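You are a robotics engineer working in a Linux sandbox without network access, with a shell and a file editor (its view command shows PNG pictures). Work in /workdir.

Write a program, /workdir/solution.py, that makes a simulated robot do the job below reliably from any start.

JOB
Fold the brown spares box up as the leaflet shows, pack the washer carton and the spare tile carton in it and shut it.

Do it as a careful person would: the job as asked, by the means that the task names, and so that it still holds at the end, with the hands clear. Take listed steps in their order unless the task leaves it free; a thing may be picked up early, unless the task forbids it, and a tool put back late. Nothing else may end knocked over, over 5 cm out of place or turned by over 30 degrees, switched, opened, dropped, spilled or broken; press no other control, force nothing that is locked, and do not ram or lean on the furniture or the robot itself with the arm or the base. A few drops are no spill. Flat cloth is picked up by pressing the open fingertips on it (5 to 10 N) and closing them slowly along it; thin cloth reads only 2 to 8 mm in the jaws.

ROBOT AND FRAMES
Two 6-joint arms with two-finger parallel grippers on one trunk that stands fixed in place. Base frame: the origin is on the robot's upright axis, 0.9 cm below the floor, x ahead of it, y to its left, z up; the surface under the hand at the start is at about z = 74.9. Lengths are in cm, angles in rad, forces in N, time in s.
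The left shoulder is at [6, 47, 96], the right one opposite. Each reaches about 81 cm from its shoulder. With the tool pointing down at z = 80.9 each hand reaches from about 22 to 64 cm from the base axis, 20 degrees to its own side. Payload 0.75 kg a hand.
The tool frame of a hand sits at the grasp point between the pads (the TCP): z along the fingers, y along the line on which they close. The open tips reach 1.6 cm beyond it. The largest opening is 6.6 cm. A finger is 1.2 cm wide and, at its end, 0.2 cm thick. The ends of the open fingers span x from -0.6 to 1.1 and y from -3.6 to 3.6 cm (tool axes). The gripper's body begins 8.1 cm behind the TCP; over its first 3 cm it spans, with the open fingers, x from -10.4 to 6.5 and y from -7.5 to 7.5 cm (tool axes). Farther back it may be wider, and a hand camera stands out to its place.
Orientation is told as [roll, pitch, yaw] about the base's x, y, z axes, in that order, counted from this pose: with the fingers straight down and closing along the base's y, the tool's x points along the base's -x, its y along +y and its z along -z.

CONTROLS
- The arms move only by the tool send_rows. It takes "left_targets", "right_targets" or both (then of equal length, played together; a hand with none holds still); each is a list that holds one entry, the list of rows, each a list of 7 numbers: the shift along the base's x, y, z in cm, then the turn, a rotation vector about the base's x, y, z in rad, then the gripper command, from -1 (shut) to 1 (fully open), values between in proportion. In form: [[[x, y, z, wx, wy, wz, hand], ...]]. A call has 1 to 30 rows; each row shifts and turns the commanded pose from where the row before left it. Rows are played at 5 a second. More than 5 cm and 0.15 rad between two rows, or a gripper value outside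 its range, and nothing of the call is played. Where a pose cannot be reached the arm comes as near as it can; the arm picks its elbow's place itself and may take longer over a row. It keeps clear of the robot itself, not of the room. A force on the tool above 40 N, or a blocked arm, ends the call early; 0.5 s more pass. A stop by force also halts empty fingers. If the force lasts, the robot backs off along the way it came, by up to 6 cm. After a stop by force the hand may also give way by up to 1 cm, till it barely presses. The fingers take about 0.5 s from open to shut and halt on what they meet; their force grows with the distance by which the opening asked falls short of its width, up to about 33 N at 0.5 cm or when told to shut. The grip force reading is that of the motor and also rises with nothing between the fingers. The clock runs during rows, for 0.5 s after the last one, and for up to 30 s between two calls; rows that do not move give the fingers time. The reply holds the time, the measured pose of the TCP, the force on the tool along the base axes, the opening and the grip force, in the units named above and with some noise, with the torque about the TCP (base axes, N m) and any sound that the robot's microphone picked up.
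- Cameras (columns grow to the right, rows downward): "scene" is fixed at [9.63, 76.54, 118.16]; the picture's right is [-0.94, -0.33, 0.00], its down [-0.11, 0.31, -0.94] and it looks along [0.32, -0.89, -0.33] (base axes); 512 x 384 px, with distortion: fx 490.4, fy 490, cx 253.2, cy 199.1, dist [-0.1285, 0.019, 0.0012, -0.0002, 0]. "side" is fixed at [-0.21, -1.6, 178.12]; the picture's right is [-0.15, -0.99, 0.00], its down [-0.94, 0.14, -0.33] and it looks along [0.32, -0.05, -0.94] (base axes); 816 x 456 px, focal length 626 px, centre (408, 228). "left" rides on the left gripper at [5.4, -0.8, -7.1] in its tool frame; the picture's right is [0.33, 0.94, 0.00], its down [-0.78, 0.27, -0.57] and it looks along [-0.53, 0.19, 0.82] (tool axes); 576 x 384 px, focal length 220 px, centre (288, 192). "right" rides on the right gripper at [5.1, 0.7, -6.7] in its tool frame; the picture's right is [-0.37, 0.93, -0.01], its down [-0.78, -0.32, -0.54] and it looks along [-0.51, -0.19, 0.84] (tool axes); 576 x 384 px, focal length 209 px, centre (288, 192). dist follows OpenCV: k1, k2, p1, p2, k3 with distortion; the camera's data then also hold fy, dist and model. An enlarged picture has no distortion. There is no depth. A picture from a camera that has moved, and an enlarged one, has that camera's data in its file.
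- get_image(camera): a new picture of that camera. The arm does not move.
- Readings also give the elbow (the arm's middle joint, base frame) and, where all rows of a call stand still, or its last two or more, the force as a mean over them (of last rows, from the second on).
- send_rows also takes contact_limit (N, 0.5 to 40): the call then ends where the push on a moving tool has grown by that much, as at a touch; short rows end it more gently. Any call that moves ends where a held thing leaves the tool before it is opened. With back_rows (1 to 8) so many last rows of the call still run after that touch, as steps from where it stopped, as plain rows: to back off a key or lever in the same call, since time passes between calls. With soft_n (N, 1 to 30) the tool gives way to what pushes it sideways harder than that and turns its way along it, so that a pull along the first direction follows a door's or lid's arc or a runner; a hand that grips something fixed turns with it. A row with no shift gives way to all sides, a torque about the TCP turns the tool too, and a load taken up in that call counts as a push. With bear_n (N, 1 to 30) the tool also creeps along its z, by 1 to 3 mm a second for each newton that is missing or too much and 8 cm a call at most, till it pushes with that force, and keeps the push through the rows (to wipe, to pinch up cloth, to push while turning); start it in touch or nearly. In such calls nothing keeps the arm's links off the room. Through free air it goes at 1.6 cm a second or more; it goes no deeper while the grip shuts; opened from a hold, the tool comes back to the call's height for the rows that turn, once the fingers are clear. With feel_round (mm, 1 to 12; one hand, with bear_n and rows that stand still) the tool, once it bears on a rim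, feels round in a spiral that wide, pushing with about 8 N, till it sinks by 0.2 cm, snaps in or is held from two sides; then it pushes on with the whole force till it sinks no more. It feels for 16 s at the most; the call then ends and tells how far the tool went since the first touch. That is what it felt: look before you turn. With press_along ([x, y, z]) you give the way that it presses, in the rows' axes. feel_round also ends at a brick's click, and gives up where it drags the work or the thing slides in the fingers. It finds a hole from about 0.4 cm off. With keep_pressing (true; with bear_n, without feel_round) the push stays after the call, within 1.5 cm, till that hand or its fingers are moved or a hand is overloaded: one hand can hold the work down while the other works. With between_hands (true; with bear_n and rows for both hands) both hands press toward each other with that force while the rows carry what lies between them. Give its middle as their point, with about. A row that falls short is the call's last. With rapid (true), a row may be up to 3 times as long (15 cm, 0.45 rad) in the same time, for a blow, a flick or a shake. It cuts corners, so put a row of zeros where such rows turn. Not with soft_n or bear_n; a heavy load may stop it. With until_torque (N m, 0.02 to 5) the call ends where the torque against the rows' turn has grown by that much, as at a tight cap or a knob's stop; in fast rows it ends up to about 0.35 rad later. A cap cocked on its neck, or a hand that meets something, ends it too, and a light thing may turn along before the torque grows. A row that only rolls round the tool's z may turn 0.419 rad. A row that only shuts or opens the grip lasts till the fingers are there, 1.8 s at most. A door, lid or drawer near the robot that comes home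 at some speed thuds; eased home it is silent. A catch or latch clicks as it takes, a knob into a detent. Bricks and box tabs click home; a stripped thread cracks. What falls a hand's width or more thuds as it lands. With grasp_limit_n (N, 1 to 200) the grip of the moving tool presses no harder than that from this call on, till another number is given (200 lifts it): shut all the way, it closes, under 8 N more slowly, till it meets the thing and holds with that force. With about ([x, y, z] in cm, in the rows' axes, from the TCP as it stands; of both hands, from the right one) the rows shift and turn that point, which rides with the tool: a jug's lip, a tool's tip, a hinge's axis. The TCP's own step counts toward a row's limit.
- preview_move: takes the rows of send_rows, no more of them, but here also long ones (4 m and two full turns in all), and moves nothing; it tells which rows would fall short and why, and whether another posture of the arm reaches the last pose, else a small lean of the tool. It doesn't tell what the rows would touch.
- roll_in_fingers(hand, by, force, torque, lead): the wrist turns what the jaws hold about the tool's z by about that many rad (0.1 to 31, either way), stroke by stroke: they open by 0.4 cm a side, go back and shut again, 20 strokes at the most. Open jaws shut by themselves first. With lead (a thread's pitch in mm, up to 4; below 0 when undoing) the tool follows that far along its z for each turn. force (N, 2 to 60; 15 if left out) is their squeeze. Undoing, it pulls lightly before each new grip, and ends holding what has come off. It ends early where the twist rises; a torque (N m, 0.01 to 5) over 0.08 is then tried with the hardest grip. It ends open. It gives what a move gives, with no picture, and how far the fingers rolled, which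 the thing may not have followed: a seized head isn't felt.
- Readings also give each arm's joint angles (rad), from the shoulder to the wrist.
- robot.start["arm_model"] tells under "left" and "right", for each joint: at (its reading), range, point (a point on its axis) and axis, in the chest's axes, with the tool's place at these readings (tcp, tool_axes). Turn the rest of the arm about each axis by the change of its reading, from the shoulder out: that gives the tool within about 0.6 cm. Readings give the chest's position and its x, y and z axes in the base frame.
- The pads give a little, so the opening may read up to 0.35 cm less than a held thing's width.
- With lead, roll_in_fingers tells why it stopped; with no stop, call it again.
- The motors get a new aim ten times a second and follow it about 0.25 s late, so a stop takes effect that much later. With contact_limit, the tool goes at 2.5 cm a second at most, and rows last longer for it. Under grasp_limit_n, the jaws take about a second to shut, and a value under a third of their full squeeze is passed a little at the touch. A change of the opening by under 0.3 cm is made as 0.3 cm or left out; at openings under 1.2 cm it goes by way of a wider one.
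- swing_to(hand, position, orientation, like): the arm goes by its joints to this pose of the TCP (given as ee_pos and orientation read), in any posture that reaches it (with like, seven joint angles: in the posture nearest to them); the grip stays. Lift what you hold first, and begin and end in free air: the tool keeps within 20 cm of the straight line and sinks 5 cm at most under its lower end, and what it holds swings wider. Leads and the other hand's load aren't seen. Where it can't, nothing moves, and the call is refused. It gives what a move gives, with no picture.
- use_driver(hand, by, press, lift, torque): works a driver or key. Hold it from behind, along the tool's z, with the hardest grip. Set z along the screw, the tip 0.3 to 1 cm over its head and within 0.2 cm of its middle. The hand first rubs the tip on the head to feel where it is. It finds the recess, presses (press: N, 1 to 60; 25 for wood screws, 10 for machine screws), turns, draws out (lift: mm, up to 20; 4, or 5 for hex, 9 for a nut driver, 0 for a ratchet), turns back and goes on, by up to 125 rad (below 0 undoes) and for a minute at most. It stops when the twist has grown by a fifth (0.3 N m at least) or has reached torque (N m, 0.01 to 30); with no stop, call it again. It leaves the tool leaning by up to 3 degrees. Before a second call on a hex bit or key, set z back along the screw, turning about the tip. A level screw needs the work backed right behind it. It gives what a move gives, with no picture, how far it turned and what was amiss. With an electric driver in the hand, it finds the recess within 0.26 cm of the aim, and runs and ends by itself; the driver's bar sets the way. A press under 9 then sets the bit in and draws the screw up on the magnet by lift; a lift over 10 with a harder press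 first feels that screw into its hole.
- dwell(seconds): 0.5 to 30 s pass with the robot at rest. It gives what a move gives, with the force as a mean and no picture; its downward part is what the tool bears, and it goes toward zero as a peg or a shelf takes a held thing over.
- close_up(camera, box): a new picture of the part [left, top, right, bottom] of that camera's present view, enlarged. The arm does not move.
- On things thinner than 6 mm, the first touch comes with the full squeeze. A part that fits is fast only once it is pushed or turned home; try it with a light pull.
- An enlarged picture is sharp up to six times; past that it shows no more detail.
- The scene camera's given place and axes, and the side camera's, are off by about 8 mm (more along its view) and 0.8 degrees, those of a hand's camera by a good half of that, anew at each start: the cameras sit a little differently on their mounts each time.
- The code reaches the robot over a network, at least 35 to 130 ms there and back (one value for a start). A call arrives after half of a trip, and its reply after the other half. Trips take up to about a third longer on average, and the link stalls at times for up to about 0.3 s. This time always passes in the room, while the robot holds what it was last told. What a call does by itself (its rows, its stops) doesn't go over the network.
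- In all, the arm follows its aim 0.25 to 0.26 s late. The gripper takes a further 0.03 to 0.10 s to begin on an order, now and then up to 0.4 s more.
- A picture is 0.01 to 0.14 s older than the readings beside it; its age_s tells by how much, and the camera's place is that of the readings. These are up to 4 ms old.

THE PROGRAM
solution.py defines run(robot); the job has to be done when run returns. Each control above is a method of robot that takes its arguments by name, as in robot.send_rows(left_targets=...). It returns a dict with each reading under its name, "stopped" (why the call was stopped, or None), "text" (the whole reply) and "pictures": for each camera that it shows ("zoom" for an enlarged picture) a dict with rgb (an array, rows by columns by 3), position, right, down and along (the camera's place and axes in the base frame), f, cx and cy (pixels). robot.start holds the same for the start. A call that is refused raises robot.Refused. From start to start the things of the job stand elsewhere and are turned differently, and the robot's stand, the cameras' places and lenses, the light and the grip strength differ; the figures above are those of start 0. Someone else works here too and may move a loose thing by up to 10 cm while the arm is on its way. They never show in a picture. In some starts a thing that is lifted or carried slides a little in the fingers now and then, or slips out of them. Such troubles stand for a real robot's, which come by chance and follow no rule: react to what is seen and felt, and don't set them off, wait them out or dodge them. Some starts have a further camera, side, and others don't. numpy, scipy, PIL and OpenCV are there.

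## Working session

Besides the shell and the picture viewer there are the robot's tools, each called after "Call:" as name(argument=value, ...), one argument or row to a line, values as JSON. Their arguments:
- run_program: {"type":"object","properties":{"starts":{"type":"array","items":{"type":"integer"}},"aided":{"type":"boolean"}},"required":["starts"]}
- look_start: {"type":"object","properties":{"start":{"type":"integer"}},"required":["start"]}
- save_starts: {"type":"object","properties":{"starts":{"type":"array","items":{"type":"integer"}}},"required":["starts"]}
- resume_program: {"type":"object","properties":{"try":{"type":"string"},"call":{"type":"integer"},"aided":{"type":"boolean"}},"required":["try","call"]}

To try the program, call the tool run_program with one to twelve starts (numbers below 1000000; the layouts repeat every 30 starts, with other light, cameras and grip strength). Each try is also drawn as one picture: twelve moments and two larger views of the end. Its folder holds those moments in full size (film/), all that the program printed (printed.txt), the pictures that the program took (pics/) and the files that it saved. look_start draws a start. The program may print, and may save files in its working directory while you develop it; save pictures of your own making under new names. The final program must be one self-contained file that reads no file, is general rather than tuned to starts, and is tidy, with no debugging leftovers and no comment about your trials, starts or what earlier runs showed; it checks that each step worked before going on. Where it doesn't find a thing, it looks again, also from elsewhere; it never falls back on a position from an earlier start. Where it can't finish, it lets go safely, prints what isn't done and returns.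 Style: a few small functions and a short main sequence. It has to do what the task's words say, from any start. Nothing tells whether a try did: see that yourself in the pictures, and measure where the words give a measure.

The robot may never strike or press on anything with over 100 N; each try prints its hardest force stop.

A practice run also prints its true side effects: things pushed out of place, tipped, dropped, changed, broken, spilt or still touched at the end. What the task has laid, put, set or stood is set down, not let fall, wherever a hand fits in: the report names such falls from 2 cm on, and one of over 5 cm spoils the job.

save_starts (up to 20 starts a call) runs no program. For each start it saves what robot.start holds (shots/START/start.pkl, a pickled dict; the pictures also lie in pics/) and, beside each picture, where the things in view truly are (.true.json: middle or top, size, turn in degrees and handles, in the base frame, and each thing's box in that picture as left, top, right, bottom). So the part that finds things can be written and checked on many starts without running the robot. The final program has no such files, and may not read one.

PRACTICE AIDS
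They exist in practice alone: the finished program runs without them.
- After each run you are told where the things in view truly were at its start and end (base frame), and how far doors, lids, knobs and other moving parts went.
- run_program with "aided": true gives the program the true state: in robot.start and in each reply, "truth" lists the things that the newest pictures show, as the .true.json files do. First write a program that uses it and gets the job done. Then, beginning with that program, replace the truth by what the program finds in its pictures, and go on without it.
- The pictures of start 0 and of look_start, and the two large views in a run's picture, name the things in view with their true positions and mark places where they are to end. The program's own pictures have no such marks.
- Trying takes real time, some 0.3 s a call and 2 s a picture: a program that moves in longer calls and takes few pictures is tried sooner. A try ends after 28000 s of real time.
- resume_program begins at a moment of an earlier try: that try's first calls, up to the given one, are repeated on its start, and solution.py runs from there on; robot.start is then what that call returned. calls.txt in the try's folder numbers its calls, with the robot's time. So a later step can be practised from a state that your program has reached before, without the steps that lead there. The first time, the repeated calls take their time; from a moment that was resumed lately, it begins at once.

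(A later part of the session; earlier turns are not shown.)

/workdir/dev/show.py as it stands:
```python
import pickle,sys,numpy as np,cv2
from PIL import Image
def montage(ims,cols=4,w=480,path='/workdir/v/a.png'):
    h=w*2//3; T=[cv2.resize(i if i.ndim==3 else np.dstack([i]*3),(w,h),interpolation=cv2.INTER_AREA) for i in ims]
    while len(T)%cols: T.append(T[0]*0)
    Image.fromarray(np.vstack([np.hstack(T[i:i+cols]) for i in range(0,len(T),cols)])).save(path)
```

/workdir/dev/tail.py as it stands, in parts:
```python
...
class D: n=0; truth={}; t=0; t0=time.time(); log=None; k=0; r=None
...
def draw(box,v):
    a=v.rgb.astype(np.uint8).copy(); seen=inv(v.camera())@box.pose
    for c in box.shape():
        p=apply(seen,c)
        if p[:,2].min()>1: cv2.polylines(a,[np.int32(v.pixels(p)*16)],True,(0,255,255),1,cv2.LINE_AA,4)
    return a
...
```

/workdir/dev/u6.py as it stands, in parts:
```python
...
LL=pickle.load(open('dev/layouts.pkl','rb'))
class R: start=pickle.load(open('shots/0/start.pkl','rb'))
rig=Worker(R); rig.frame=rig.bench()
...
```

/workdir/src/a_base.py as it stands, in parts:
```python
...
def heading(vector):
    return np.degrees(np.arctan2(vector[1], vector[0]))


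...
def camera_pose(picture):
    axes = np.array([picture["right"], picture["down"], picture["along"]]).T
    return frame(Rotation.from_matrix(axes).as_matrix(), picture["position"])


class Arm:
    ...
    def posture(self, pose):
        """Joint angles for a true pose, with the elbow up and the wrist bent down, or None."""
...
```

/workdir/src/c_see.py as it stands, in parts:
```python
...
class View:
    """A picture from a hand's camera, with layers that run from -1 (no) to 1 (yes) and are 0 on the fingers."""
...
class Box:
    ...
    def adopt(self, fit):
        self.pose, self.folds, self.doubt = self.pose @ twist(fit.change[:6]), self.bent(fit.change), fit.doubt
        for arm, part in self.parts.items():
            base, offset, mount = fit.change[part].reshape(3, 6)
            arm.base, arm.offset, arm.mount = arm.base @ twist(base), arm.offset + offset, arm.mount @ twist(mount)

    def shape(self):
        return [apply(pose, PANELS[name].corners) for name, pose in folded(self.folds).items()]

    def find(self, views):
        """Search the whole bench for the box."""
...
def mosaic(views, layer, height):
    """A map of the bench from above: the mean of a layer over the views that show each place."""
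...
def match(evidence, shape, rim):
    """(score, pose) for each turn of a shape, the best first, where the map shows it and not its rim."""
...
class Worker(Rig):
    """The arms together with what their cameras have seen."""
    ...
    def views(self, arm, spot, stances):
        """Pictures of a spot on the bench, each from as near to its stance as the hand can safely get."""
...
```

Call:
run_program(
  starts=[0,9,22,26],
  aided=true,
)

```text
start 0: the program crashed; ended at 377 s after 126 calls; force stops 0; side effects: none; picture: runs/063_start0/film.png
truly, at the start (base frame, cm): brown spares box middle [37.8, -25.7, 75.1], turned -126.0 degrees; washer carton middle [31.9, 4.8, 75.8], turned 78.0 degrees; brown spares box inside top [38.0, -25.8, 75.2], turned -126.0 degrees; spare tile carton middle [44.1, -9.9, 75.9], turned 145.0 degrees; brown spares box left front ear middle [36.2, -12.3, 75.1], turned to -0.0 degrees (shut 90.0, open 0.0); brown spares box right side middle [32.0, -33.7, 75.1], turned to -0.0 degrees (shut 90.0, open 0.0); brown spares box right back ear middle [39.2, -38.9, 75.1], turned to 0.0 degrees (shut 90.0, open 0.0); brown spares box right front ear middle [24.6, -28.4, 75.1], turned to -0.0 degrees (shut 90.0, open 0.0); brown spares box back wall middle [45.1, -30.9, 75.1], turned to -0.0 degrees (shut 90.0, open 0.0); brown spares box inner wall middle [26.4, -17.5, 75.1], turned to 0.0 degrees (shut 90.0, open 0.0); brown spares box left side middle [43.6, -17.7, 75.1], turned to -0.0 degrees (shut 90.0, open 0.0); brown spares box wall top middle [28.5, -19.0, 75.1], turned to -0.0 degrees (shut 90.0, open 0.0); brown spares box front wall middle [30.6, -20.5, 75.1], turned to -0.0 degrees (shut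 90.0, open 0.0); brown spares box right lid wing middle [46.9, -43.2, 75.1], turned to 0.0 degrees (shut 90.0, open 0.0); brown spares box lid middle [51.9, -35.8, 75.1], turned to -0.0 degrees (shut 90.0, open 0.0); valve housing middle [29.4, -58.0, 78.1], turned -103.0 degrees
truly, at the end (base frame, cm): brown spares box middle [37.8, -25.7, 75.1], turned -126.0 degrees; washer carton middle [35.0, 25.7, 75.8], turned 102.0 degrees; brown spares box inside top [38.0, -25.8, 75.2], turned -126.0 degrees; spare tile carton middle [35.4, 25.5, 77.6], turned 165.0 degrees; brown spares box right side middle [32.0, -33.7, 75.1], turned to -0.0 degrees (shut 90.0, open 0.0); brown spares box left front ear middle [36.2, -12.3, 75.1], turned to -0.0 degrees (shut 90.0, open 0.0); brown spares box right back ear middle [39.2, -38.9, 75.1], turned to 0.0 degrees (shut 90.0, open 0.0); brown spares box right front ear middle [24.6, -28.4, 75.1], turned to -0.0 degrees (shut 90.0, open 0.0); valve housing middle [29.4, -58.0, 78.1], turned -103.0 degrees; yellow float middle [20.8, -53.3, 76.4], turned -141.0 degrees; brown spares box back wall middle [45.1, -30.9, 75.1], turned to -0.0 degrees (shut 90.0, open 0.0); plunger tube middle [38.0, -58.6, 79.5], turned -132.0 degrees; brown spares box right lid wing middle [46.9, -43.2, 75.1], turned to 0.0 degrees (shut 90.0, open 0.0); brown spares box front wall middle [30.6, -20.5, 75.1], turned to -0.0 degrees (shut 90.0, open 0.0); brown spares box left side middle [43.6, -17.7, 75.1], turned to -0.0 degrees (shut 90.0, open 0.0); brown spares box inner wall middle [26.4, -17.5, 75.1], turned to 0.0 degrees (shut 90.0, open 0.0)
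truly, parts that move: brown spares box left front ear turns from 90 (shut) to 0 (open) degrees: -0 at the start, -0 to -0 on the way, -0 at the end; brown spares box right side turns from 90 (shut) to 0 (open) degrees: -0 at the start, -0 to -0 on the way, -0 at the end; brown spares box right back ear turns from 90 (shut) to 0 (open) degrees: 0 at the start, 0 to 0 on the way, 0 at the end; brown spares box right front ear turns from 90 (shut) to 0 (open) degrees: -0 at the start, -0 to -0 on the way, -0 at the end; brown spares box back wall turns from 90 (shut) to 0 (open) degrees: -0 at the start, -0 to -0 on the way, -0 at the end; brown spares box inner wall turns from 90 (shut) to 0 (open) degrees: 0 at the start, 0 to 0 on the way, 0 at the end; brown spares box left side turns from 90 (shut) to 0 (open) degrees: -0 at the start, -0 to -0 on the way, -0 at the end; brown spares box wall top turns from 90 (shut) to 0 (open) degrees: -0 at the start, -0 to -0 on the way, -0 at the end
Traceback (most recent call last):
  File "solution.py", line 995, in run
    clear_workplace(rig,list(CARTONS)); mark(rig,'clear')
    ~~~~~~~~~~~~~~~^^^^^^^^^^^^^^^^^^^
  File "solution.py", line 760, in clear_workplace
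    places = find_cartons(rig, names)
  File "solution.py", line 705, in find_cartons
    raise Failed("a carton is not to be seen")
<run_path>.Failed: a carton is not to be seen

start 9: the program crashed; ended at 414 s after 136 calls; force stops 0; side effects: none; picture: runs/063_start9/film.png
truly, at the start (base frame, cm): brown spares box middle [32.9, -24.2, 74.3], turned -136.0 degrees; washer carton middle [32.3, -3.3, 75.2], turned 14.0 degrees; brown spares box inside top [33.0, -24.4, 74.5], turned -136.0 degrees; spare tile carton middle [40.6, -8.4, 75.2], turned 50.0 degrees; brown spares box right back ear middle [31.9, -37.5, 74.3], turned to 0.0 degrees (shut 90.0, open 0.0); brown spares box back wall middle [39.1, -30.7, 74.3], turned to -0.0 degrees (shut 90.0, open 0.0); brown spares box right lid wing middle [38.7, -43.1, 74.3], turned to 0.0 degrees (shut 90.0, open 0.0); brown spares box right side middle [25.8, -31.1, 74.3], turned to -0.0 degrees (shut 90.0, open 0.0); brown spares box lid middle [44.9, -36.7, 74.3], turned to -0.0 degrees (shut 90.0, open 0.0); brown spares box left front ear middle [33.7, -10.8, 74.3], turned to -0.0 degrees (shut 90.0, open 0.0); plunger tube middle [43.6, -53.4, 78.7], turned -93.0 degrees; brown spares box inner wall middle [23.2, -14.1, 74.3], turned to 0.0 degrees (shut 90.0, open 0.0); brown spares box left back ear middle [46.2, -23.8, 74.3], turned to 0.0 degrees (shut 90.0, open 0.0); brown spares box wall top middle [24.9, -15.9, 74.3], turned to -0.0 degrees (shut 90.0, open 0.0); brown spares box lid flap middle [50.4, -42.5, 74.3], turned to 0.0 degrees (shut 90.0, open 0.0); brown spares box left lid wing middle [51.5, -30.8, 74.3], turned to 0.0 degrees (shut 90.0, open 0.0)
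truly, at the end (base frame, cm): brown spares box middle [32.9, -24.2, 74.3], turned -136.0 degrees; washer carton middle [35.2, 25.6, 75.2], turned 42.0 degrees; brown spares box inside top [33.0, -24.4, 74.5], turned -136.0 degrees; spare tile carton middle [35.4, 25.9, 77.1], turned 73.0 degrees; brown spares box right back ear middle [31.9, -37.5, 74.3], turned to 0.0 degrees (shut 90.0, open 0.0); brown spares box left front ear middle [33.7, -10.8, 74.3], turned to -0.0 degrees (shut 90.0, open 0.0); brown spares box right side middle [25.8, -31.1, 74.3], turned to -0.0 degrees (shut 90.0, open 0.0); brown spares box right lid wing middle [38.7, -43.1, 74.3], turned to 0.0 degrees (shut 90.0, open 0.0); brown spares box back wall middle [39.1, -30.7, 74.3], turned to -0.0 degrees (shut 90.0, open 0.0); brown spares box lid middle [44.9, -36.7, 74.3], turned to -0.0 degrees (shut 90.0, open 0.0); plunger tube middle [43.6, -53.4, 78.7], turned -93.0 degrees; brown spares box inner wall middle [23.2, -14.1, 74.3], turned to 0.0 degrees (shut 90.0, open 0.0); brown spares box left side middle [40.1, -17.4, 74.3], turned to -0.0 degrees (shut 90.0, open 0.0); brown spares box right front ear middle [19.4, -24.5, 74.3], turned to -0.0 degrees (shut 90.0, open 0.0); leaflet middle [64.5, 5.6, 87.5], turned -93.0 degrees; brown spares box wall top middle [24.9, -15.9, 74.3], turned to -0.0 degrees (shut 90.0, open 0.0)
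truly, parts that move: brown spares box right back ear turns from 90 (shut) to 0 (open) degrees: 0 at the start, 0 to 0 on the way, 0 at the end; brown spares box back wall turns from 90 (shut) to 0 (open) degrees: -0 at the start, -0 to -0 on the way, -0 at the end; brown spares box right lid wing turns from 90 (shut) to 0 (open) degrees: 0 at the start, 0 to 0 on the way, 0 at the end; brown spares box right side turns from 90 (shut) to 0 (open) degrees: -0 at the start, -0 to -0 on the way, -0 at the end; brown spares box lid turns from 90 (shut) to 0 (open) degrees: -0 at the start, -0 to -0 on the way, -0 at the end; brown spares box left front ear turns from 90 (shut) to 0 (open) degrees: -0 at the start, -0 to -0 on the way, -0 at the end; brown spares box inner wall turns from 90 (shut) to 0 (open) degrees: 0 at the start, 0 to 0 on the way, 0 at the end; brown spares box left back ear turns from 90 (shut) to 0 (open) degrees: 0 at the start, 0 to 0 on the way, 0 at the end
Traceback (most recent call last):
  File "solution.py", line 995, in run
    clear_workplace(rig,list(CARTONS)); mark(rig,'clear')
    ~~~~~~~~~~~~~~~^^^^^^^^^^^^^^^^^^^
  File "solution.py", line 760, in clear_workplace
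    places = find_cartons(rig, names)
  File "solution.py", line 705, in find_cartons
    raise Failed("a carton is not to be seen")
<run_path>.Failed: a carton is not to be seen

start 22: the program crashed; ended at 824 s after 261 calls; force stops 0; side effects: none; picture: runs/063_start22/film.png
truly, at the start (base frame, cm): brown spares box middle [44.3, -16.8, 73.3], turned 23.0 degrees; washer carton middle [37.7, 21.9, 74.1], turned -8.0 degrees; brown spares box inside top [44.2, -16.6, 73.5], turned 23.0 degrees; spare tile carton middle [47.1, 23.2, 74.2], turned -63.0 degrees; brown spares box back wall middle [40.7, -8.6, 73.3], turned to -0.0 degrees (shut 90.0, open 0.0); brown spares box left back ear middle [31.7, -12.6, 73.3], turned to 0.0 degrees (shut 90.0, open 0.0); brown spares box left side middle [35.2, -20.7, 73.3], turned to -0.0 degrees (shut 90.0, open 0.0); brown spares box lid middle [37.4, -0.9, 73.3], turned to -0.0 degrees (shut 90.0, open 0.0); brown spares box left lid wing middle [29.2, -4.2, 73.3], turned to 0.0 degrees (shut 90.0, open 0.0); brown spares box front wall middle [47.9, -25.0, 73.3], turned to -0.0 degrees (shut 90.0, open 0.0); brown spares box right back ear middle [49.8, -4.7, 73.3], turned to 0.0 degrees (shut 90.0, open 0.0); brown spares box right side middle [53.4, -12.8, 73.3], turned to -0.0 degrees (shut 90.0, open 0.0); brown spares box left front ear middle [38.9, -29.1, 73.3], turned to -0.0 degrees (shut 90.0, open 0.0); brown spares box wall top middle [48.9, -27.3, 73.3], turned to -0.0 degrees (shut 90.0, open 0.0); brown spares box right lid wing middle [45.4, 2.9, 73.3], turned to 0.0 degrees (shut 90.0, open 0.0); brown spares box inner wall middle [49.9, -29.7, 73.3], turned to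 0.0 degrees (shut 90.0, open 0.0)
truly, at the end (base frame, cm): brown spares box middle [36.3, 1.4, 73.4], turned -179.0 degrees; washer carton middle [34.1, 28.5, 74.1], turned -3.0 degrees; brown spares box inside top [36.3, 1.2, 73.5], turned -179.0 degrees; spare tile carton middle [46.8, 23.4, 74.2], turned -63.0 degrees; brown spares box right side middle [28.4, 1.3, 75.6], turned to 84.4 degrees (shut 90.0, open 0.0); brown spares box right front ear middle [28.3, 10.5, 75.6], turned to -0.8 degrees (shut 90.0, open 0.0); brown spares box front wall middle [36.2, 10.3, 73.4], turned to 0.1 degrees (shut 90.0, open 0.0); brown spares box wall top middle [36.2, 12.9, 73.4], turned to 0.0 degrees (shut 90.0, open 0.0); brown spares box right back ear middle [28.5, -7.6, 75.6], turned to -0.8 degrees (shut 90.0, open 0.0); brown spares box inner wall middle [36.1, 15.4, 73.4], turned to 0.0 degrees (shut 90.0, open 0.0); brown spares box back wall middle [36.4, -7.5, 73.4], turned to 0.0 degrees (shut 90.0, open 0.0); brown spares box left side middle [46.2, 1.5, 73.4], turned to 0.1 degrees (shut 90.0, open 0.0); brown spares box left front ear middle [46.1, 10.7, 73.4], turned to 0.6 degrees (shut 90.0, open 0.0); brown spares box left back ear middle [46.3, -7.4, 73.4], turned to 0.5 degrees (shut 90.0, open 0.0); brown spares box lid middle [36.5, -15.9, 73.4], turned to -0.0 degrees (shut 90.0, open 0.0); brown spares box right lid wing middle [27.6, -16.3, 73.4], turned to 0.0 degrees (shut 90.0, open 0.0)
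truly, parts that move: brown spares box back wall turns from 90 (shut) to 0 (open) degrees: -0 at the start, -0.3 to 0.4 on the way, 0 at the end; brown spares box left back ear turns from 90 (shut) to 0 (open) degrees: 0 at the start, 0 to 0.5 on the way, 0.5 at the end; brown spares box left side turns from 90 (shut) to 0 (open) degrees: -0 at the start, -0 to 0.1 on the way, 0.1 at the end; brown spares box lid turns from 90 (shut) to 0 (open) degrees: -0 at the start, -0 to 0.2 on the way, -0 at the end; brown spares box left lid wing turns from 90 (shut) to 0 (open) degrees: 0 at the start, 0 to 0 on the way, 0 at the end; brown spares box front wall turns from 90 (shut) to 0 (open) degrees: -0 at the start, -0 to 0.2 on the way, 0.1 at the end; brown spares box right back ear turns from 90 (shut) to 0 (open) degrees: 0 at the start, -13.5 to 0.2 on the way, -0.8 at the end; brown spares box right side turns from 90 (shut) to 0 (open) degrees: -0 at the start, -0 to 142.7 on the way, 84.4 at the end
Traceback (most recent call last):
  File "solution.py", line 997, in run
    for arm in rig.arms[::-1]: raise_side(rig,arm,arm.name+' side')
                               ~~~~~~~~~~^^^^^^^^^^^^^^^^^^^^^^^^^^
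  File "solution.py", line 849, in raise_side
    prise(rig, arm, name, next(slants))
    ~~~~~^^^^^^^^^^^^^^^^^^^^^^^^^^^^^^
  File "solution.py", line 973, in g
    return f(*a,**k)
  File "solution.py", line 792, in prise
    raise Failed(f"the {name} is out of reach")
<run_path>.Failed: the left side is out of reach

start 26: the program crashed; ended at 374 s after 125 calls; force stops 0; side effects: none; picture: runs/063_start26/film.png
truly, at the start (base frame, cm): brown spares box middle [37.5, -24.6, 73.8], turned -77.0 degrees; washer carton middle [39.3, -1.4, 74.6], turned -31.0 degrees; brown spares box inside top [37.7, -24.6, 73.9], turned -77.0 degrees; spare tile carton middle [48.2, 0.8, 74.6], turned 145.0 degrees; brown spares box right front ear middle [30.7, -36.3, 73.8], turned to -0.0 degrees (shut 90.0, open 0.0); brown spares box front wall middle [28.8, -26.6, 73.8], turned to -0.0 degrees (shut 90.0, open 0.0); brown spares box wall top middle [26.3, -27.2, 73.8], turned to -0.0 degrees (shut 90.0, open 0.0); brown spares box inner wall middle [23.8, -27.7, 73.8], turned to -0.0 degrees (shut 90.0, open 0.0); brown spares box right side middle [39.7, -34.3, 73.8], turned to -0.0 degrees (shut 90.0, open 0.0); valve housing middle [45.5, -42.5, 77.0], turned -41.0 degrees; yellow float middle [36.7, -47.7, 75.2], turned -35.0 degrees; brown spares box left front ear middle [26.4, -17.0, 73.8], turned to -0.0 degrees (shut 90.0, open 0.0); brown spares box right back ear middle [48.3, -32.3, 73.8], turned to 0.0 degrees (shut 90.0, open 0.0); brown spares box left side middle [35.3, -15.0, 73.8], turned to -0.0 degrees (shut 90.0, open 0.0); brown spares box back wall middle [46.2, -22.7, 73.8], turned to -0.0 degrees (shut 90.0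, open 0.0); brown spares box left back ear middle [44.0, -13.0, 73.8], turned to 0.0 degrees (shut 90.0, open 0.0)
truly, at the end (base frame, cm): brown spares box middle [37.5, -24.6, 73.8], turned -77.0 degrees; washer carton middle [34.4, 28.6, 74.6], turned -10.0 degrees; brown spares box inside top [37.7, -24.6, 73.9], turned -77.0 degrees; spare tile carton middle [34.6, 28.5, 76.6], turned 161.0 degrees; brown spares box right front ear middle [30.7, -36.3, 73.8], turned to -0.0 degrees (shut 90.0, open 0.0); yellow float middle [36.7, -47.7, 75.2], turned -35.0 degrees; valve housing middle [45.5, -42.5, 77.0], turned -41.0 degrees; brown spares box right side middle [39.7, -34.3, 73.8], turned to -0.0 degrees (shut 90.0, open 0.0); brown spares box front wall middle [28.8, -26.6, 73.8], turned to -0.0 degrees (shut 90.0, open 0.0); brown spares box wall top middle [26.3, -27.2, 73.8], turned to -0.0 degrees (shut 90.0, open 0.0); brown spares box inner wall middle [23.8, -27.7, 73.8], turned to -0.0 degrees (shut 90.0, open 0.0); brown spares box left side middle [35.3, -15.0, 73.8], turned to -0.0 degrees (shut 90.0, open 0.0); brown spares box left back ear middle [44.0, -13.0, 73.8], turned to 0.0 degrees (shut 90.0, open 0.0); brown spares box left front ear middle [26.4, -17.0, 73.8], turned to -0.0 degrees (shut 90.0, open 0.0); brown spares box right back ear middle [48.3, -32.3, 73.8], turned to 0.0 degrees (shut 90.0, open 0.0); brown spares box left lid wing middle [52.7, -12.1, 73.8], turned to 0.0 degrees (shut 90.0, open 0.0)
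truly, parts that move: brown spares box right front ear turns from 90 (shut) to 0 (open) degrees: -0 at the start, -0 to -0 on the way, -0 at the end; brown spares box front wall turns from 90 (shut) to 0 (open) degrees: -0 at the start, -0 to -0 on the way, -0 at the end; brown spares box wall top turns from 90 (shut) to 0 (open) degrees: -0 at the start, -0 to -0 on the way, -0 at the end; brown spares box inner wall turns from 90 (shut) to 0 (open) degrees: -0 at the start, -0 to -0 on the way, -0 at the end; brown spares box right side turns from 90 (shut) to 0 (open) degrees: -0 at the start, -0 to -0 on the way, -0 at the end; brown spares box left front ear turns from 90 (shut) to 0 (open) degrees: -0 at the start, -0 to -0 on the way, -0 at the end; brown spares box right back ear turns from 90 (shut) to 0 (open) degrees: 0 at the start, 0 to 0 on the way, 0 at the end; brown spares box left side turns from 90 (shut) to 0 (open) degrees: -0 at the start, -0 to -0 on the way, -0 at the end
Traceback (most recent call last):
  File "solution.py", line 995, in run
    clear_workplace(rig,list(CARTONS)); mark(rig,'clear')
    ~~~~~~~~~~~~~~~^^^^^^^^^^^^^^^^^^^
  File "solution.py", line 760, in clear_workplace
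    places = find_cartons(rig, names)
  File "solution.py", line 705, in find_cartons
    raise Failed("a carton is not to be seen")
<run_path>.Failed: a carton is not to be seen
```

```bash
cd /workdir; cat runs/063_start22/log.txt; for s in 0 9 26; do echo == $s; cat runs/063_start$s/log.txt; done
```

```text
13   unsound right 3 168 245 4
64 CK cal  t=195/110
71 pick washer carton t=215/122
76   jaws l 0 6 -> 4.02 3.8 [0.3 0.8 0.3] [-0.35  0.41 -0.1 ]
77 set_aside left t=232/132
89 CK clear  t=263/150
89 route t=263/150
105   look r (45.1,-16.6,24) moved 0.0,-0.0,0 fit 290/1/0 
105 prise right right side 2.2 t=313/176
110   jaws r 4.8 10 -> 6.18 8.6 [ 7.23  2.28 28.5 ] [-0.06 -0.04 -0.08]
122   look r (45.1,-16.5,24) moved 0.0,0.0,-0 fit 287/3/1 RS=16/15
122 prise right right side 1.4 t=366/211
127   jaws r 4.8 5 -> 5.94 6.2 [ 3.51  1.52 30.6 ] [-0.47  0.09 -0.11]
138   look r (45.0,-16.6,24) moved -0.2,0.0,0 fit 278/13/1 RS=38/37
138 pinch_fold right right side 4.5 155 25 t=422/251
152   look r (44.6,-16.8,24) moved -0.4,-0.0,-0 fit 253/5/1 RS=67/64
152 pinch_fold right right side 4.5 155 25 t=468/280
165   look r (44.2,-17.0,24) moved -0.4,-0.0,0 fit 242/7/0 RS=76/73
165 pinch_fold right right side 4.5 155 25 t=511/307
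179   look r (43.7,-17.2,24) moved -0.5,-0.0,-0 fit 239/11/0 RS=86/83 RFE=0/-1 RBE=0/-1
179 route t=555/335
189   jaws r 0 15 -> 0.21 17.5 [-2.4 -1.6  2.2] [-0.23  0.06 -0.33]
203   look r (35.6,1.1,180) moved -0.1,-0.1,-0 fit 276/2/1 RS=85/83 RFE=0/-1 RBE=0/-1
203 CK slid RS=83 RFE=-1 RBE=-1 t=630/384
203 pinch_fold right right side 4.5 155 25 t=630/384
219   look r (35.8,1.2,180) moved -0.2,-0.1,0 fit 274/2/2 RS=85/83 RFE=0/-1 RBE=0/-1
219 pinch_fold right right side 4.5 164.9 25 t=678/414
232   look r (36.1,1.3,-180) moved -0.3,-0.1,0 fit 277/2/1 RS=85/84 LFE=0/1
232 pinch_fold right right side 4.5 174.9 25 t=724/446
248   look r (36.7,1.5,-179) moved -0.6,-0.2,0 fit 273/2/5 RS=85/84 LFE=0/1
248 pinch_fold right right side 4.5 176 25 t=775/478
261   look r (37.0,1.6,-179) moved -0.3,-0.1,0 fit 276/3/1 RS=85/84 RFE=0/-1 LFE=0/1 RBE=0/-1
261 prise left left side 2.2 t=824/508
== 0
12   unsound right 3 159 288 2
42   unsound left 1 0 0 0
62 CK cal  t=186/104
69 pick washer carton t=206/115
74   jaws l 0 6 -> 3.81 6.2 [-1.2  0.1  1.9] [-0.24 -0.08  0.01]
75 set_aside left t=223/125
87 pick spare tile carton t=253/145
92   jaws l 0 6 -> 4.67 6.7 [-2.7  6.4  1.4] [-0.13 -0.1  -0.3 ]
93 set_aside left t=270/155
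== 9
12   unsound right 3 131 201 5
43   unsound left 1 0 0 0
64 CK cal  t=194/106
72 pick washer carton t=215/119
76   jaws l 0 6 -> 4.44 5.1 [0.7 0.  0.9] [-0.13  0.33 -0.29]
77 set_aside left t=228/127
89 pick spare tile carton t=262/148
98 pick spare tile carton t=293/166
103   jaws l 0 6 -> 5.05 7.4 [ 3.5 -3.5  5.4] [ 0.09  0.26 -0.26]
104 set_aside left t=313/177
== 26
11   unsound right 3 147 209 11
40   unsound left 1 0 0 0
63   unsound left 1 39 21 0
63 CK cal  t=185/103
70 pick washer carton t=205/115
75   jaws l 0 6 -> 4.35 7.1 [-3.6  6.2  1. ] [-0.1   0.28 -0.54]
76 set_aside left t=222/125
88 pick spare tile carton t=255/145
93   jaws l 0 6 -> 4.79 7.9 [-4.4  4.5  2.4] [-0.1   0.24 -0.39]
94 set_aside left t=270/155
```

```bash
cd /workdir && grep -h -E "over|rest" runs/03[678]_start25/printed.txt | cut -c1-120; grep -h -E "rest|ear" runs/043_start25/printed.txt | cut -c1-130;  head -30 runs/058_start25/printed.txt | cut -c1-130; ls runs/063_start0/pics | head -12
```

```text
107 over [-1.14  0.88  0.15] -177.0 0 LS=8 RS=32 3.7 0.1 [-3.91  4.28 -2.  ]
108 over [-1.14  0.88  0.15] -177.0 0 LS=8 RS=32 0.0 0.1 [-1.96  2.14 -0.4 ]
112 rest [-1.14  0.88  0.15] -177.0 0 LS=8 RS=32 0.0 0.0 [ 0.13 -1.01 -2.5 ]
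125 over [-0.01 -0.1   0.15] -177.0 0 LS=8 RS=97 4.73 2.6 [ 2.4  -3.83  0.2 ]
126 over [-0.11 -0.19  0.15] -176.0 0 LS=8 RS=92 2.77 8.3 [ 5.76  2.9  12.9 ]
130 rest [-0.11 -0.19  0.15] -175.0 0 LS=8 RS=50 0.0 17.9 [-3.66 -3.01 -1.2 ]
108 over [ 0.68 -0.25  0.15] -174.0 0 LS=102 RS=32 6.6 0.0 [-6.93  2.69  2.2 ]
109 over [ 0.68 -0.25  0.15] -174.0 0 LBE=-1 LFE=-1 LS=135 RS=32 6.6 0.1 [-4.69 -1.08  7.9 ]
113 rest [ 0.78 -0.26  0.15] -174.0 0 LBE=-1 LFE=-1 LS=80 RS=32 6.6 0.0 [ 0.01  0.2  -3.2 ]
126 over [-0.   -0.    0.15] -174.0 0 LBE=-1 LFE=-1 LS=80 RS=93 6.6 0.0 [ 4.84 -5.64 -0.3 ]
127 over [-0.   -0.    0.15] -174.0 0 LBE=-1 LFE=-1 LS=80 RBE=-6 RFE=-6 RS=138 6.6 0.1 [ 2.7  -2.09 10.2 ]
131 rest [-0.   -0.    0.15] -174.0 0 LBE=-1 LFE=-1 LS=80 RBE=-1 RFE=-1 RS=82 6.6 0.1 [-3.13 -3.99 -2.  ]
150 ear [ 0.1  -0.1   0.15] -179.0 0 BW=-1 LBE=-1 LFE=-1 LS=80 RBE=148 RFE=-1 RS=79 3.01 0.1 [2.4 3.9 2. ]
152 rest [ 0.1  -0.1   0.15] -179.0 0 LBE=-1 LFE=-1 LS=80 RBE=88 RFE=-1 RS=77 3.01 0.0 [-0.1 -0.4 -2.3]
157 ear [ 0.1  -0.1   0.15] -180.0 0 LBE=144 LFE=-1 LS=74 RBE=88 RFE=-1 RS=77 3.01 0.0 [2.6 4.6 0.9]
159 rest [ 0.1  -0.1   0.15] -180.0 0 LBE=86 LFE=-1 LS=74 RBE=88 RFE=-1 RS=77 3.01 0.1 [-0.5  0.1 -3.3]
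169 ear [0.   0.   0.15] -180.0 0 LBE=86 LS=74 RBE=88 RFE=141 RS=80 2.99 0.2 [ 1.9 -4.3  1.2]
171 rest [0.   0.   0.15] -180.0 0 LBE=86 LFE=-1 RBE=88 RFE=84 RS=77 2.99 0.0 [ 0.3 -0.4 -2.9]
176 ear [0.   0.   0.15] -180.0 0 LBE=86 LFE=140 LS=77 RBE=88 RFE=84 2.99 0.1 [ 1.8 -4.5  0.9]
178 rest [0.   0.1  0.15] -180.0 0 LBE=86 LFE=84 LS=75 RBE=88 RFE=84 2.99 0.0 [-0.  -0.1 -3.4]
resync right [-0.29  0.16  0.27  0.    0.   -0.  ]
316 front [0.   0.   0.15] 179.0 0 FW=90 IW=98 LBE=86 LLW=96 LS=89 LF=50 RBE=88 RLW=96 RS=90 WT=82 0.84 33.2 [0.59 0.51 1.2 ]
319 under [-0.39 -0.31  0.15] 179.0 0 BW=38 FW=90 IW=98 LBE=86 LLW=96 LS=89 L=4 LF=56 RBE=88 RLW=96 RS=90 WT=82
325 held [ 0.   -0.1   0.15] 179.0 0 BW=38 FW=89 IW=97 LBE=86 LLW=96 LS=89 L=4 LF=56 RBE=88 RLW=96 RS=90 WT=82
CK n2 325
326 a [0.   0.   0.15] 179.0 0 BW=91 FW=89 IW=97 LBE=90 LLW=96 LS=89 L=59 LF=48 RBE=90 RLW=96 RS=90 WT=82
[-1.01 -5.92  5.25] [-1.22 -5.8   5.24] 3.52 [-0.52  2.31  7.38] [-0.43  7.09  3.28] [-1.5, 0.5, 15.1] [-2.2, -4.7, 5.6]
329 b [0.   0.   0.15] 179.0 0 BW=90 FW=89 IW=97 LBE=90 LLW=96 LS=89 L=60 LF=46 RBE=90 RLW=96 RS=90 WT=82
[  0.11 -11.98   7.01] [ -0. -12.   7.] 2.42 [-0.51  2.29  7.35] [-0.45  7.06  3.27] [1.0, -0.5, 0.8] [-1.6, -2.1, 1.6]
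CK o 331
332 b2 [0.   0.   0.15] 179.0 0 BW=90 FW=89 IW=97 LBE=90 LLW=96 LS=89 L=68 LF=55 RBE=90 RLW=96 RS=90 WT=82
[ 0.07 -8.86  5.6 ] [ 0.   -8.84  5.63] 2.44 [-0.54  2.3   7.33] [-0.49  7.06  3.27] [-0.8, 0.6, 2.5] [-0.7, -0.7, 0.4]
gap 0.164848762815077
334 c [ 0.1  -0.26  0.15] 179.0 0 BW=91 FW=91 IW=97 LBE=90 LLW=96 LS=89 L=59 LF=71 RBE=90 RLW=96 RS=90 WT=82
[ 0.02 -7.    3.68] [ 0.   -6.8   3.75] 2.51 [-0.39  1.71  7.56] [-0.35  6.49  3.41] [-4.8, 16.0, 4.7] [0.7, -10.6, 3.2]
336 d [ 0.   -0.26  0.15] 179.0 0 BW=91 FW=91 IW=97 LBE=92 LLW=96 LS=89 L=59 LF=51 RBE=92 RLW=96 RS=90 WT=82
[-0.13 -6.96  2.32] [ 0.  -6.8  2.3] 2.55 [-0.39  1.72  7.58] [-0.36  6.53  3.41] [-2.3, 13.3, 6.6] [1.1, -11.1, 1.6]
338 e [-0.3  -0.37  0.15] 179.0 0 BW=91 FW=89 IW=94 LBE=92 LLW=96 LS=89 L=64 LF=46 RBE=92 RLW=96 RS=90 WT=85
[-0.46 -7.23  2.34] [ 0.  -6.8  2.3] 2.44 [-0.88  1.55  7.04] [-0.84  6.95  4.49] [-1.3, 8.7, 7.2] [-9.4, -18.2, 20.9]
340 f [-0.39 -0.77  0.15] -180.0 0 BW=87 FW=89 IW=94 LBE=89 LLW=96 LS=89 L=76 LF=14 RBE=89 RLW=96 RS=90 WT=85
[  0.1  -10.09   4.86] [  0. -10.   5.] 2.42 [-0.91  1.18  6.31] [-0.82  6.41  3.81] [1.9, -2.2, -4.4] [-0.4, -3.2, 5.5]
342 g [-0.2  -0.37  0.15] -179.0 0 BW=87 FW=89 IW=94 LBE=89 LLW=96 LS=89 L=93 LF=-26 RBE=89 RLW=95 RS=90 WT=85
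[  0.1  -10.12   4.96] [  0. -10.   5.] 2.42 [-0.66  1.47  4.85] [-0.56  6.84  3.32] [1.4, -1.3, -3.1] [-1.0, -3.4, 11.2]
CK p 343
344 free [-0.3  -0.37  0.15] -179.0 0 BW=86 FW=89 IW=94 LBE=89 LLW=96 LS=89 L=85 LF=2 RBE=89 RLW=95 RS=90 WT=85
[  0.1  -10.11   5.01] [  0. -10.   5.] 2.44 [-0.9   2.52 12.63] [-0.78  7.84 11.14] [1.5, -1.9, -2.1] [-0.5, 1.5, -2.1]
346 later [-0.3  -0.37  0.15] -179.0 0 BW=86 FW=89 IW=94 LBE=89 LLW=96 LS=89 L=85 LF=2 RBE=89 RLW=95 RS=90 WT=85
[  0.1  -10.11   5.02] [  0. -10.   5.] 2.44 [-0.91  2.51 12.64] [-0.79  7.83 11.15] [2.1, -1.7, -2.1] [0.3, 0.7, -2.1]
000_left.json
000_left.png
000_right.json
000_right.png
000_scene.json
000_scene.png
000_side.json
000_side.png
011_right.json
011_right.png
014_right.json
014_right.png
```

```bash
cd /workdir && cat >> dev/tail.py <<'E'
_view=Worker.view
def view(s,arm):
    v=_view(s,arm)
    st=dict(n=D.n,truth=D.truth,arms=[a.__dict__ for a in s.arms],box={k:x for k,x in s.box.__dict__.items() if k!='parts'},rig={'frame':s.frame},hand=arm.name,f=v.focus)
    with open('views.pkl','ab') as f: pickle.dump(st,f)
    return v
Worker.view=view
E
cat > dev/off3.py <<'E'
import glob,json
for f in sorted(glob.glob('/workdir/src/[a-y]*.py'))+['/workdir/dev/tail.py','/workdir/dev/show.py']: exec(compile(open(f).read(),f,'exec'))
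L=lambda *a:None
def load(run):
    d=glob.glob(f'/workdir/runs/{run}')[0]; out=[]
    with open(d+'/views.pkl','rb') as f:
        while f.peek(1): out.append(pickle.load(f))
    P=sorted([p for p in glob.glob(d+'/pics/*.png') if p.endswith(('left.png','right.png'))],key=lambda p:int(p.split('/')[-1].split('_')[0])); J=[json.load(open(p[:-3]+'json')) for p in P]
    for st in out:
        a=[a for a in st['arms'] if a['name']==st['hand']][0]; st['cands']=[(p,j) for p,j in zip(P,J) if st['hand'] in p]
    return out
E
cat runs/063_start0/pics/011_right.json; echo; head -16 runs/063_start0/calls.txt | cut -c1-120; ls runs/063_start0/pics | grep png | tr '\n' ' ' | cut -c1-400
```

```text
{"position": [35.0, -12.35, 100.65], "right": [0.9856, -0.1672, 0.0262], "down": [-0.1535, -0.8175, 0.555], "along": [-0.0714, -0.551, -0.8314], "f": 209.4, "cx": 288.0, "cy": 192.0, "age_s": 0.019}
1 6.6 s send_rows
2 11.8 s send_rows
3 13.1 s send_rows
4 15.3 s send_rows
5 16.3 s send_rows
6 23.0 s send_rows
7 25.0 s send_rows
8 25.1 s get_image
9 30.9 s send_rows
10 30.9 s get_image
11 36.7 s send_rows
12 36.8 s get_image
13 44.3 s send_rows
14 50.9 s send_rows
15 52.5 s send_rows
16 52.5 s get_image
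000_left.png 000_right.png 000_scene.png 000_side.png 011_right.png 014_right.png 017_right.png 023_right.png 028_right.png 032_right.png 035_right.png 039_right.png 042_right.png 047_right.png 055_left.png 059_left.png 061_left.png 065_left.png 070_left.png 072_left.png 076_left.png 078_left.png 082_left.png 086_left.png 089_left.png 092_left.png 094_left.png 098_left.png 111_left.png 113_left.pn
```

```bash
cd /workdir && cat > dev/off3.py <<'E'
import glob,json,os
for f in sorted(glob.glob('/workdir/src/[a-y]*.py'))+['/workdir/dev/tail.py','/workdir/dev/show.py']: exec(compile(open(f).read(),f,'exec'))
L=lambda *a:None
def load(run):
    d=glob.glob(f'/workdir/runs/{run}')[0]; out=[]
    with open(d+'/views.pkl','rb') as f:
        while f.peek(1): out.append(pickle.load(f))
    name=lambda st,k:f"{d}/pics/{st['n']+k:03d}_{st['hand']}.png"
    k=max(range(-3,6),key=lambda k:sum(os.path.exists(name(st,k)) for st in out))
    for st in out: st['pic']=name(st,k)
    return out
def mkview(rig,st):
    a=getattr(rig,st['hand']); d=[x for x in st['arms'] if x['name']==a.name][0]; a.joints,a.opening=d['joints'],d['opening']
    return View(a,dict(f=st['f'],cx=288,cy=192,rgb=np.array(Image.open(st['pic']).convert('RGB'))))
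E
cat > dev/u7.py <<'E'
exec(open('dev/off3.py').read())
class R: start=pickle.load(open('shots/0/start.pkl','rb'))
rig=Worker(R); a=rig.right; V=[]
for n in(11,14,17):
    p=json.load(open(f'runs/063_start0/pics/{n:03d}_right.json')); p['rgb']=np.array(Image.open(f'runs/063_start0/pics/{n:03d}_right.png').convert('RGB'))
    a.joints=a.posture(camera_pose(p)@inv(a.mount)); V.append(View(a,p))
m=mosaic(V,'card',74.2); print([(round(float(s),2),p[:2,3].round(),round(heading(p[:,0]))) for s,p in match(m,rig.box.shape(),2.5)[:4]])
f=rig.box.find(V); print(f[2:]); rig.box.adopt(f)
montage([draw(rig.box,v) for v in V]+[np.uint8(127+127*m)[::-1,::-1]],4,400)
E
python3 dev/u7.py
```

```text
[(0.73, array([ 40., -26.]), -120), (0.73, array([ 40., -26.]), -124), (0.7, array([ 39., -26.]), -128), (0.7, array([ 40., -26.]), -116)]
(np.int64(410), np.int64(11), np.float64(1.530032275626784))
```

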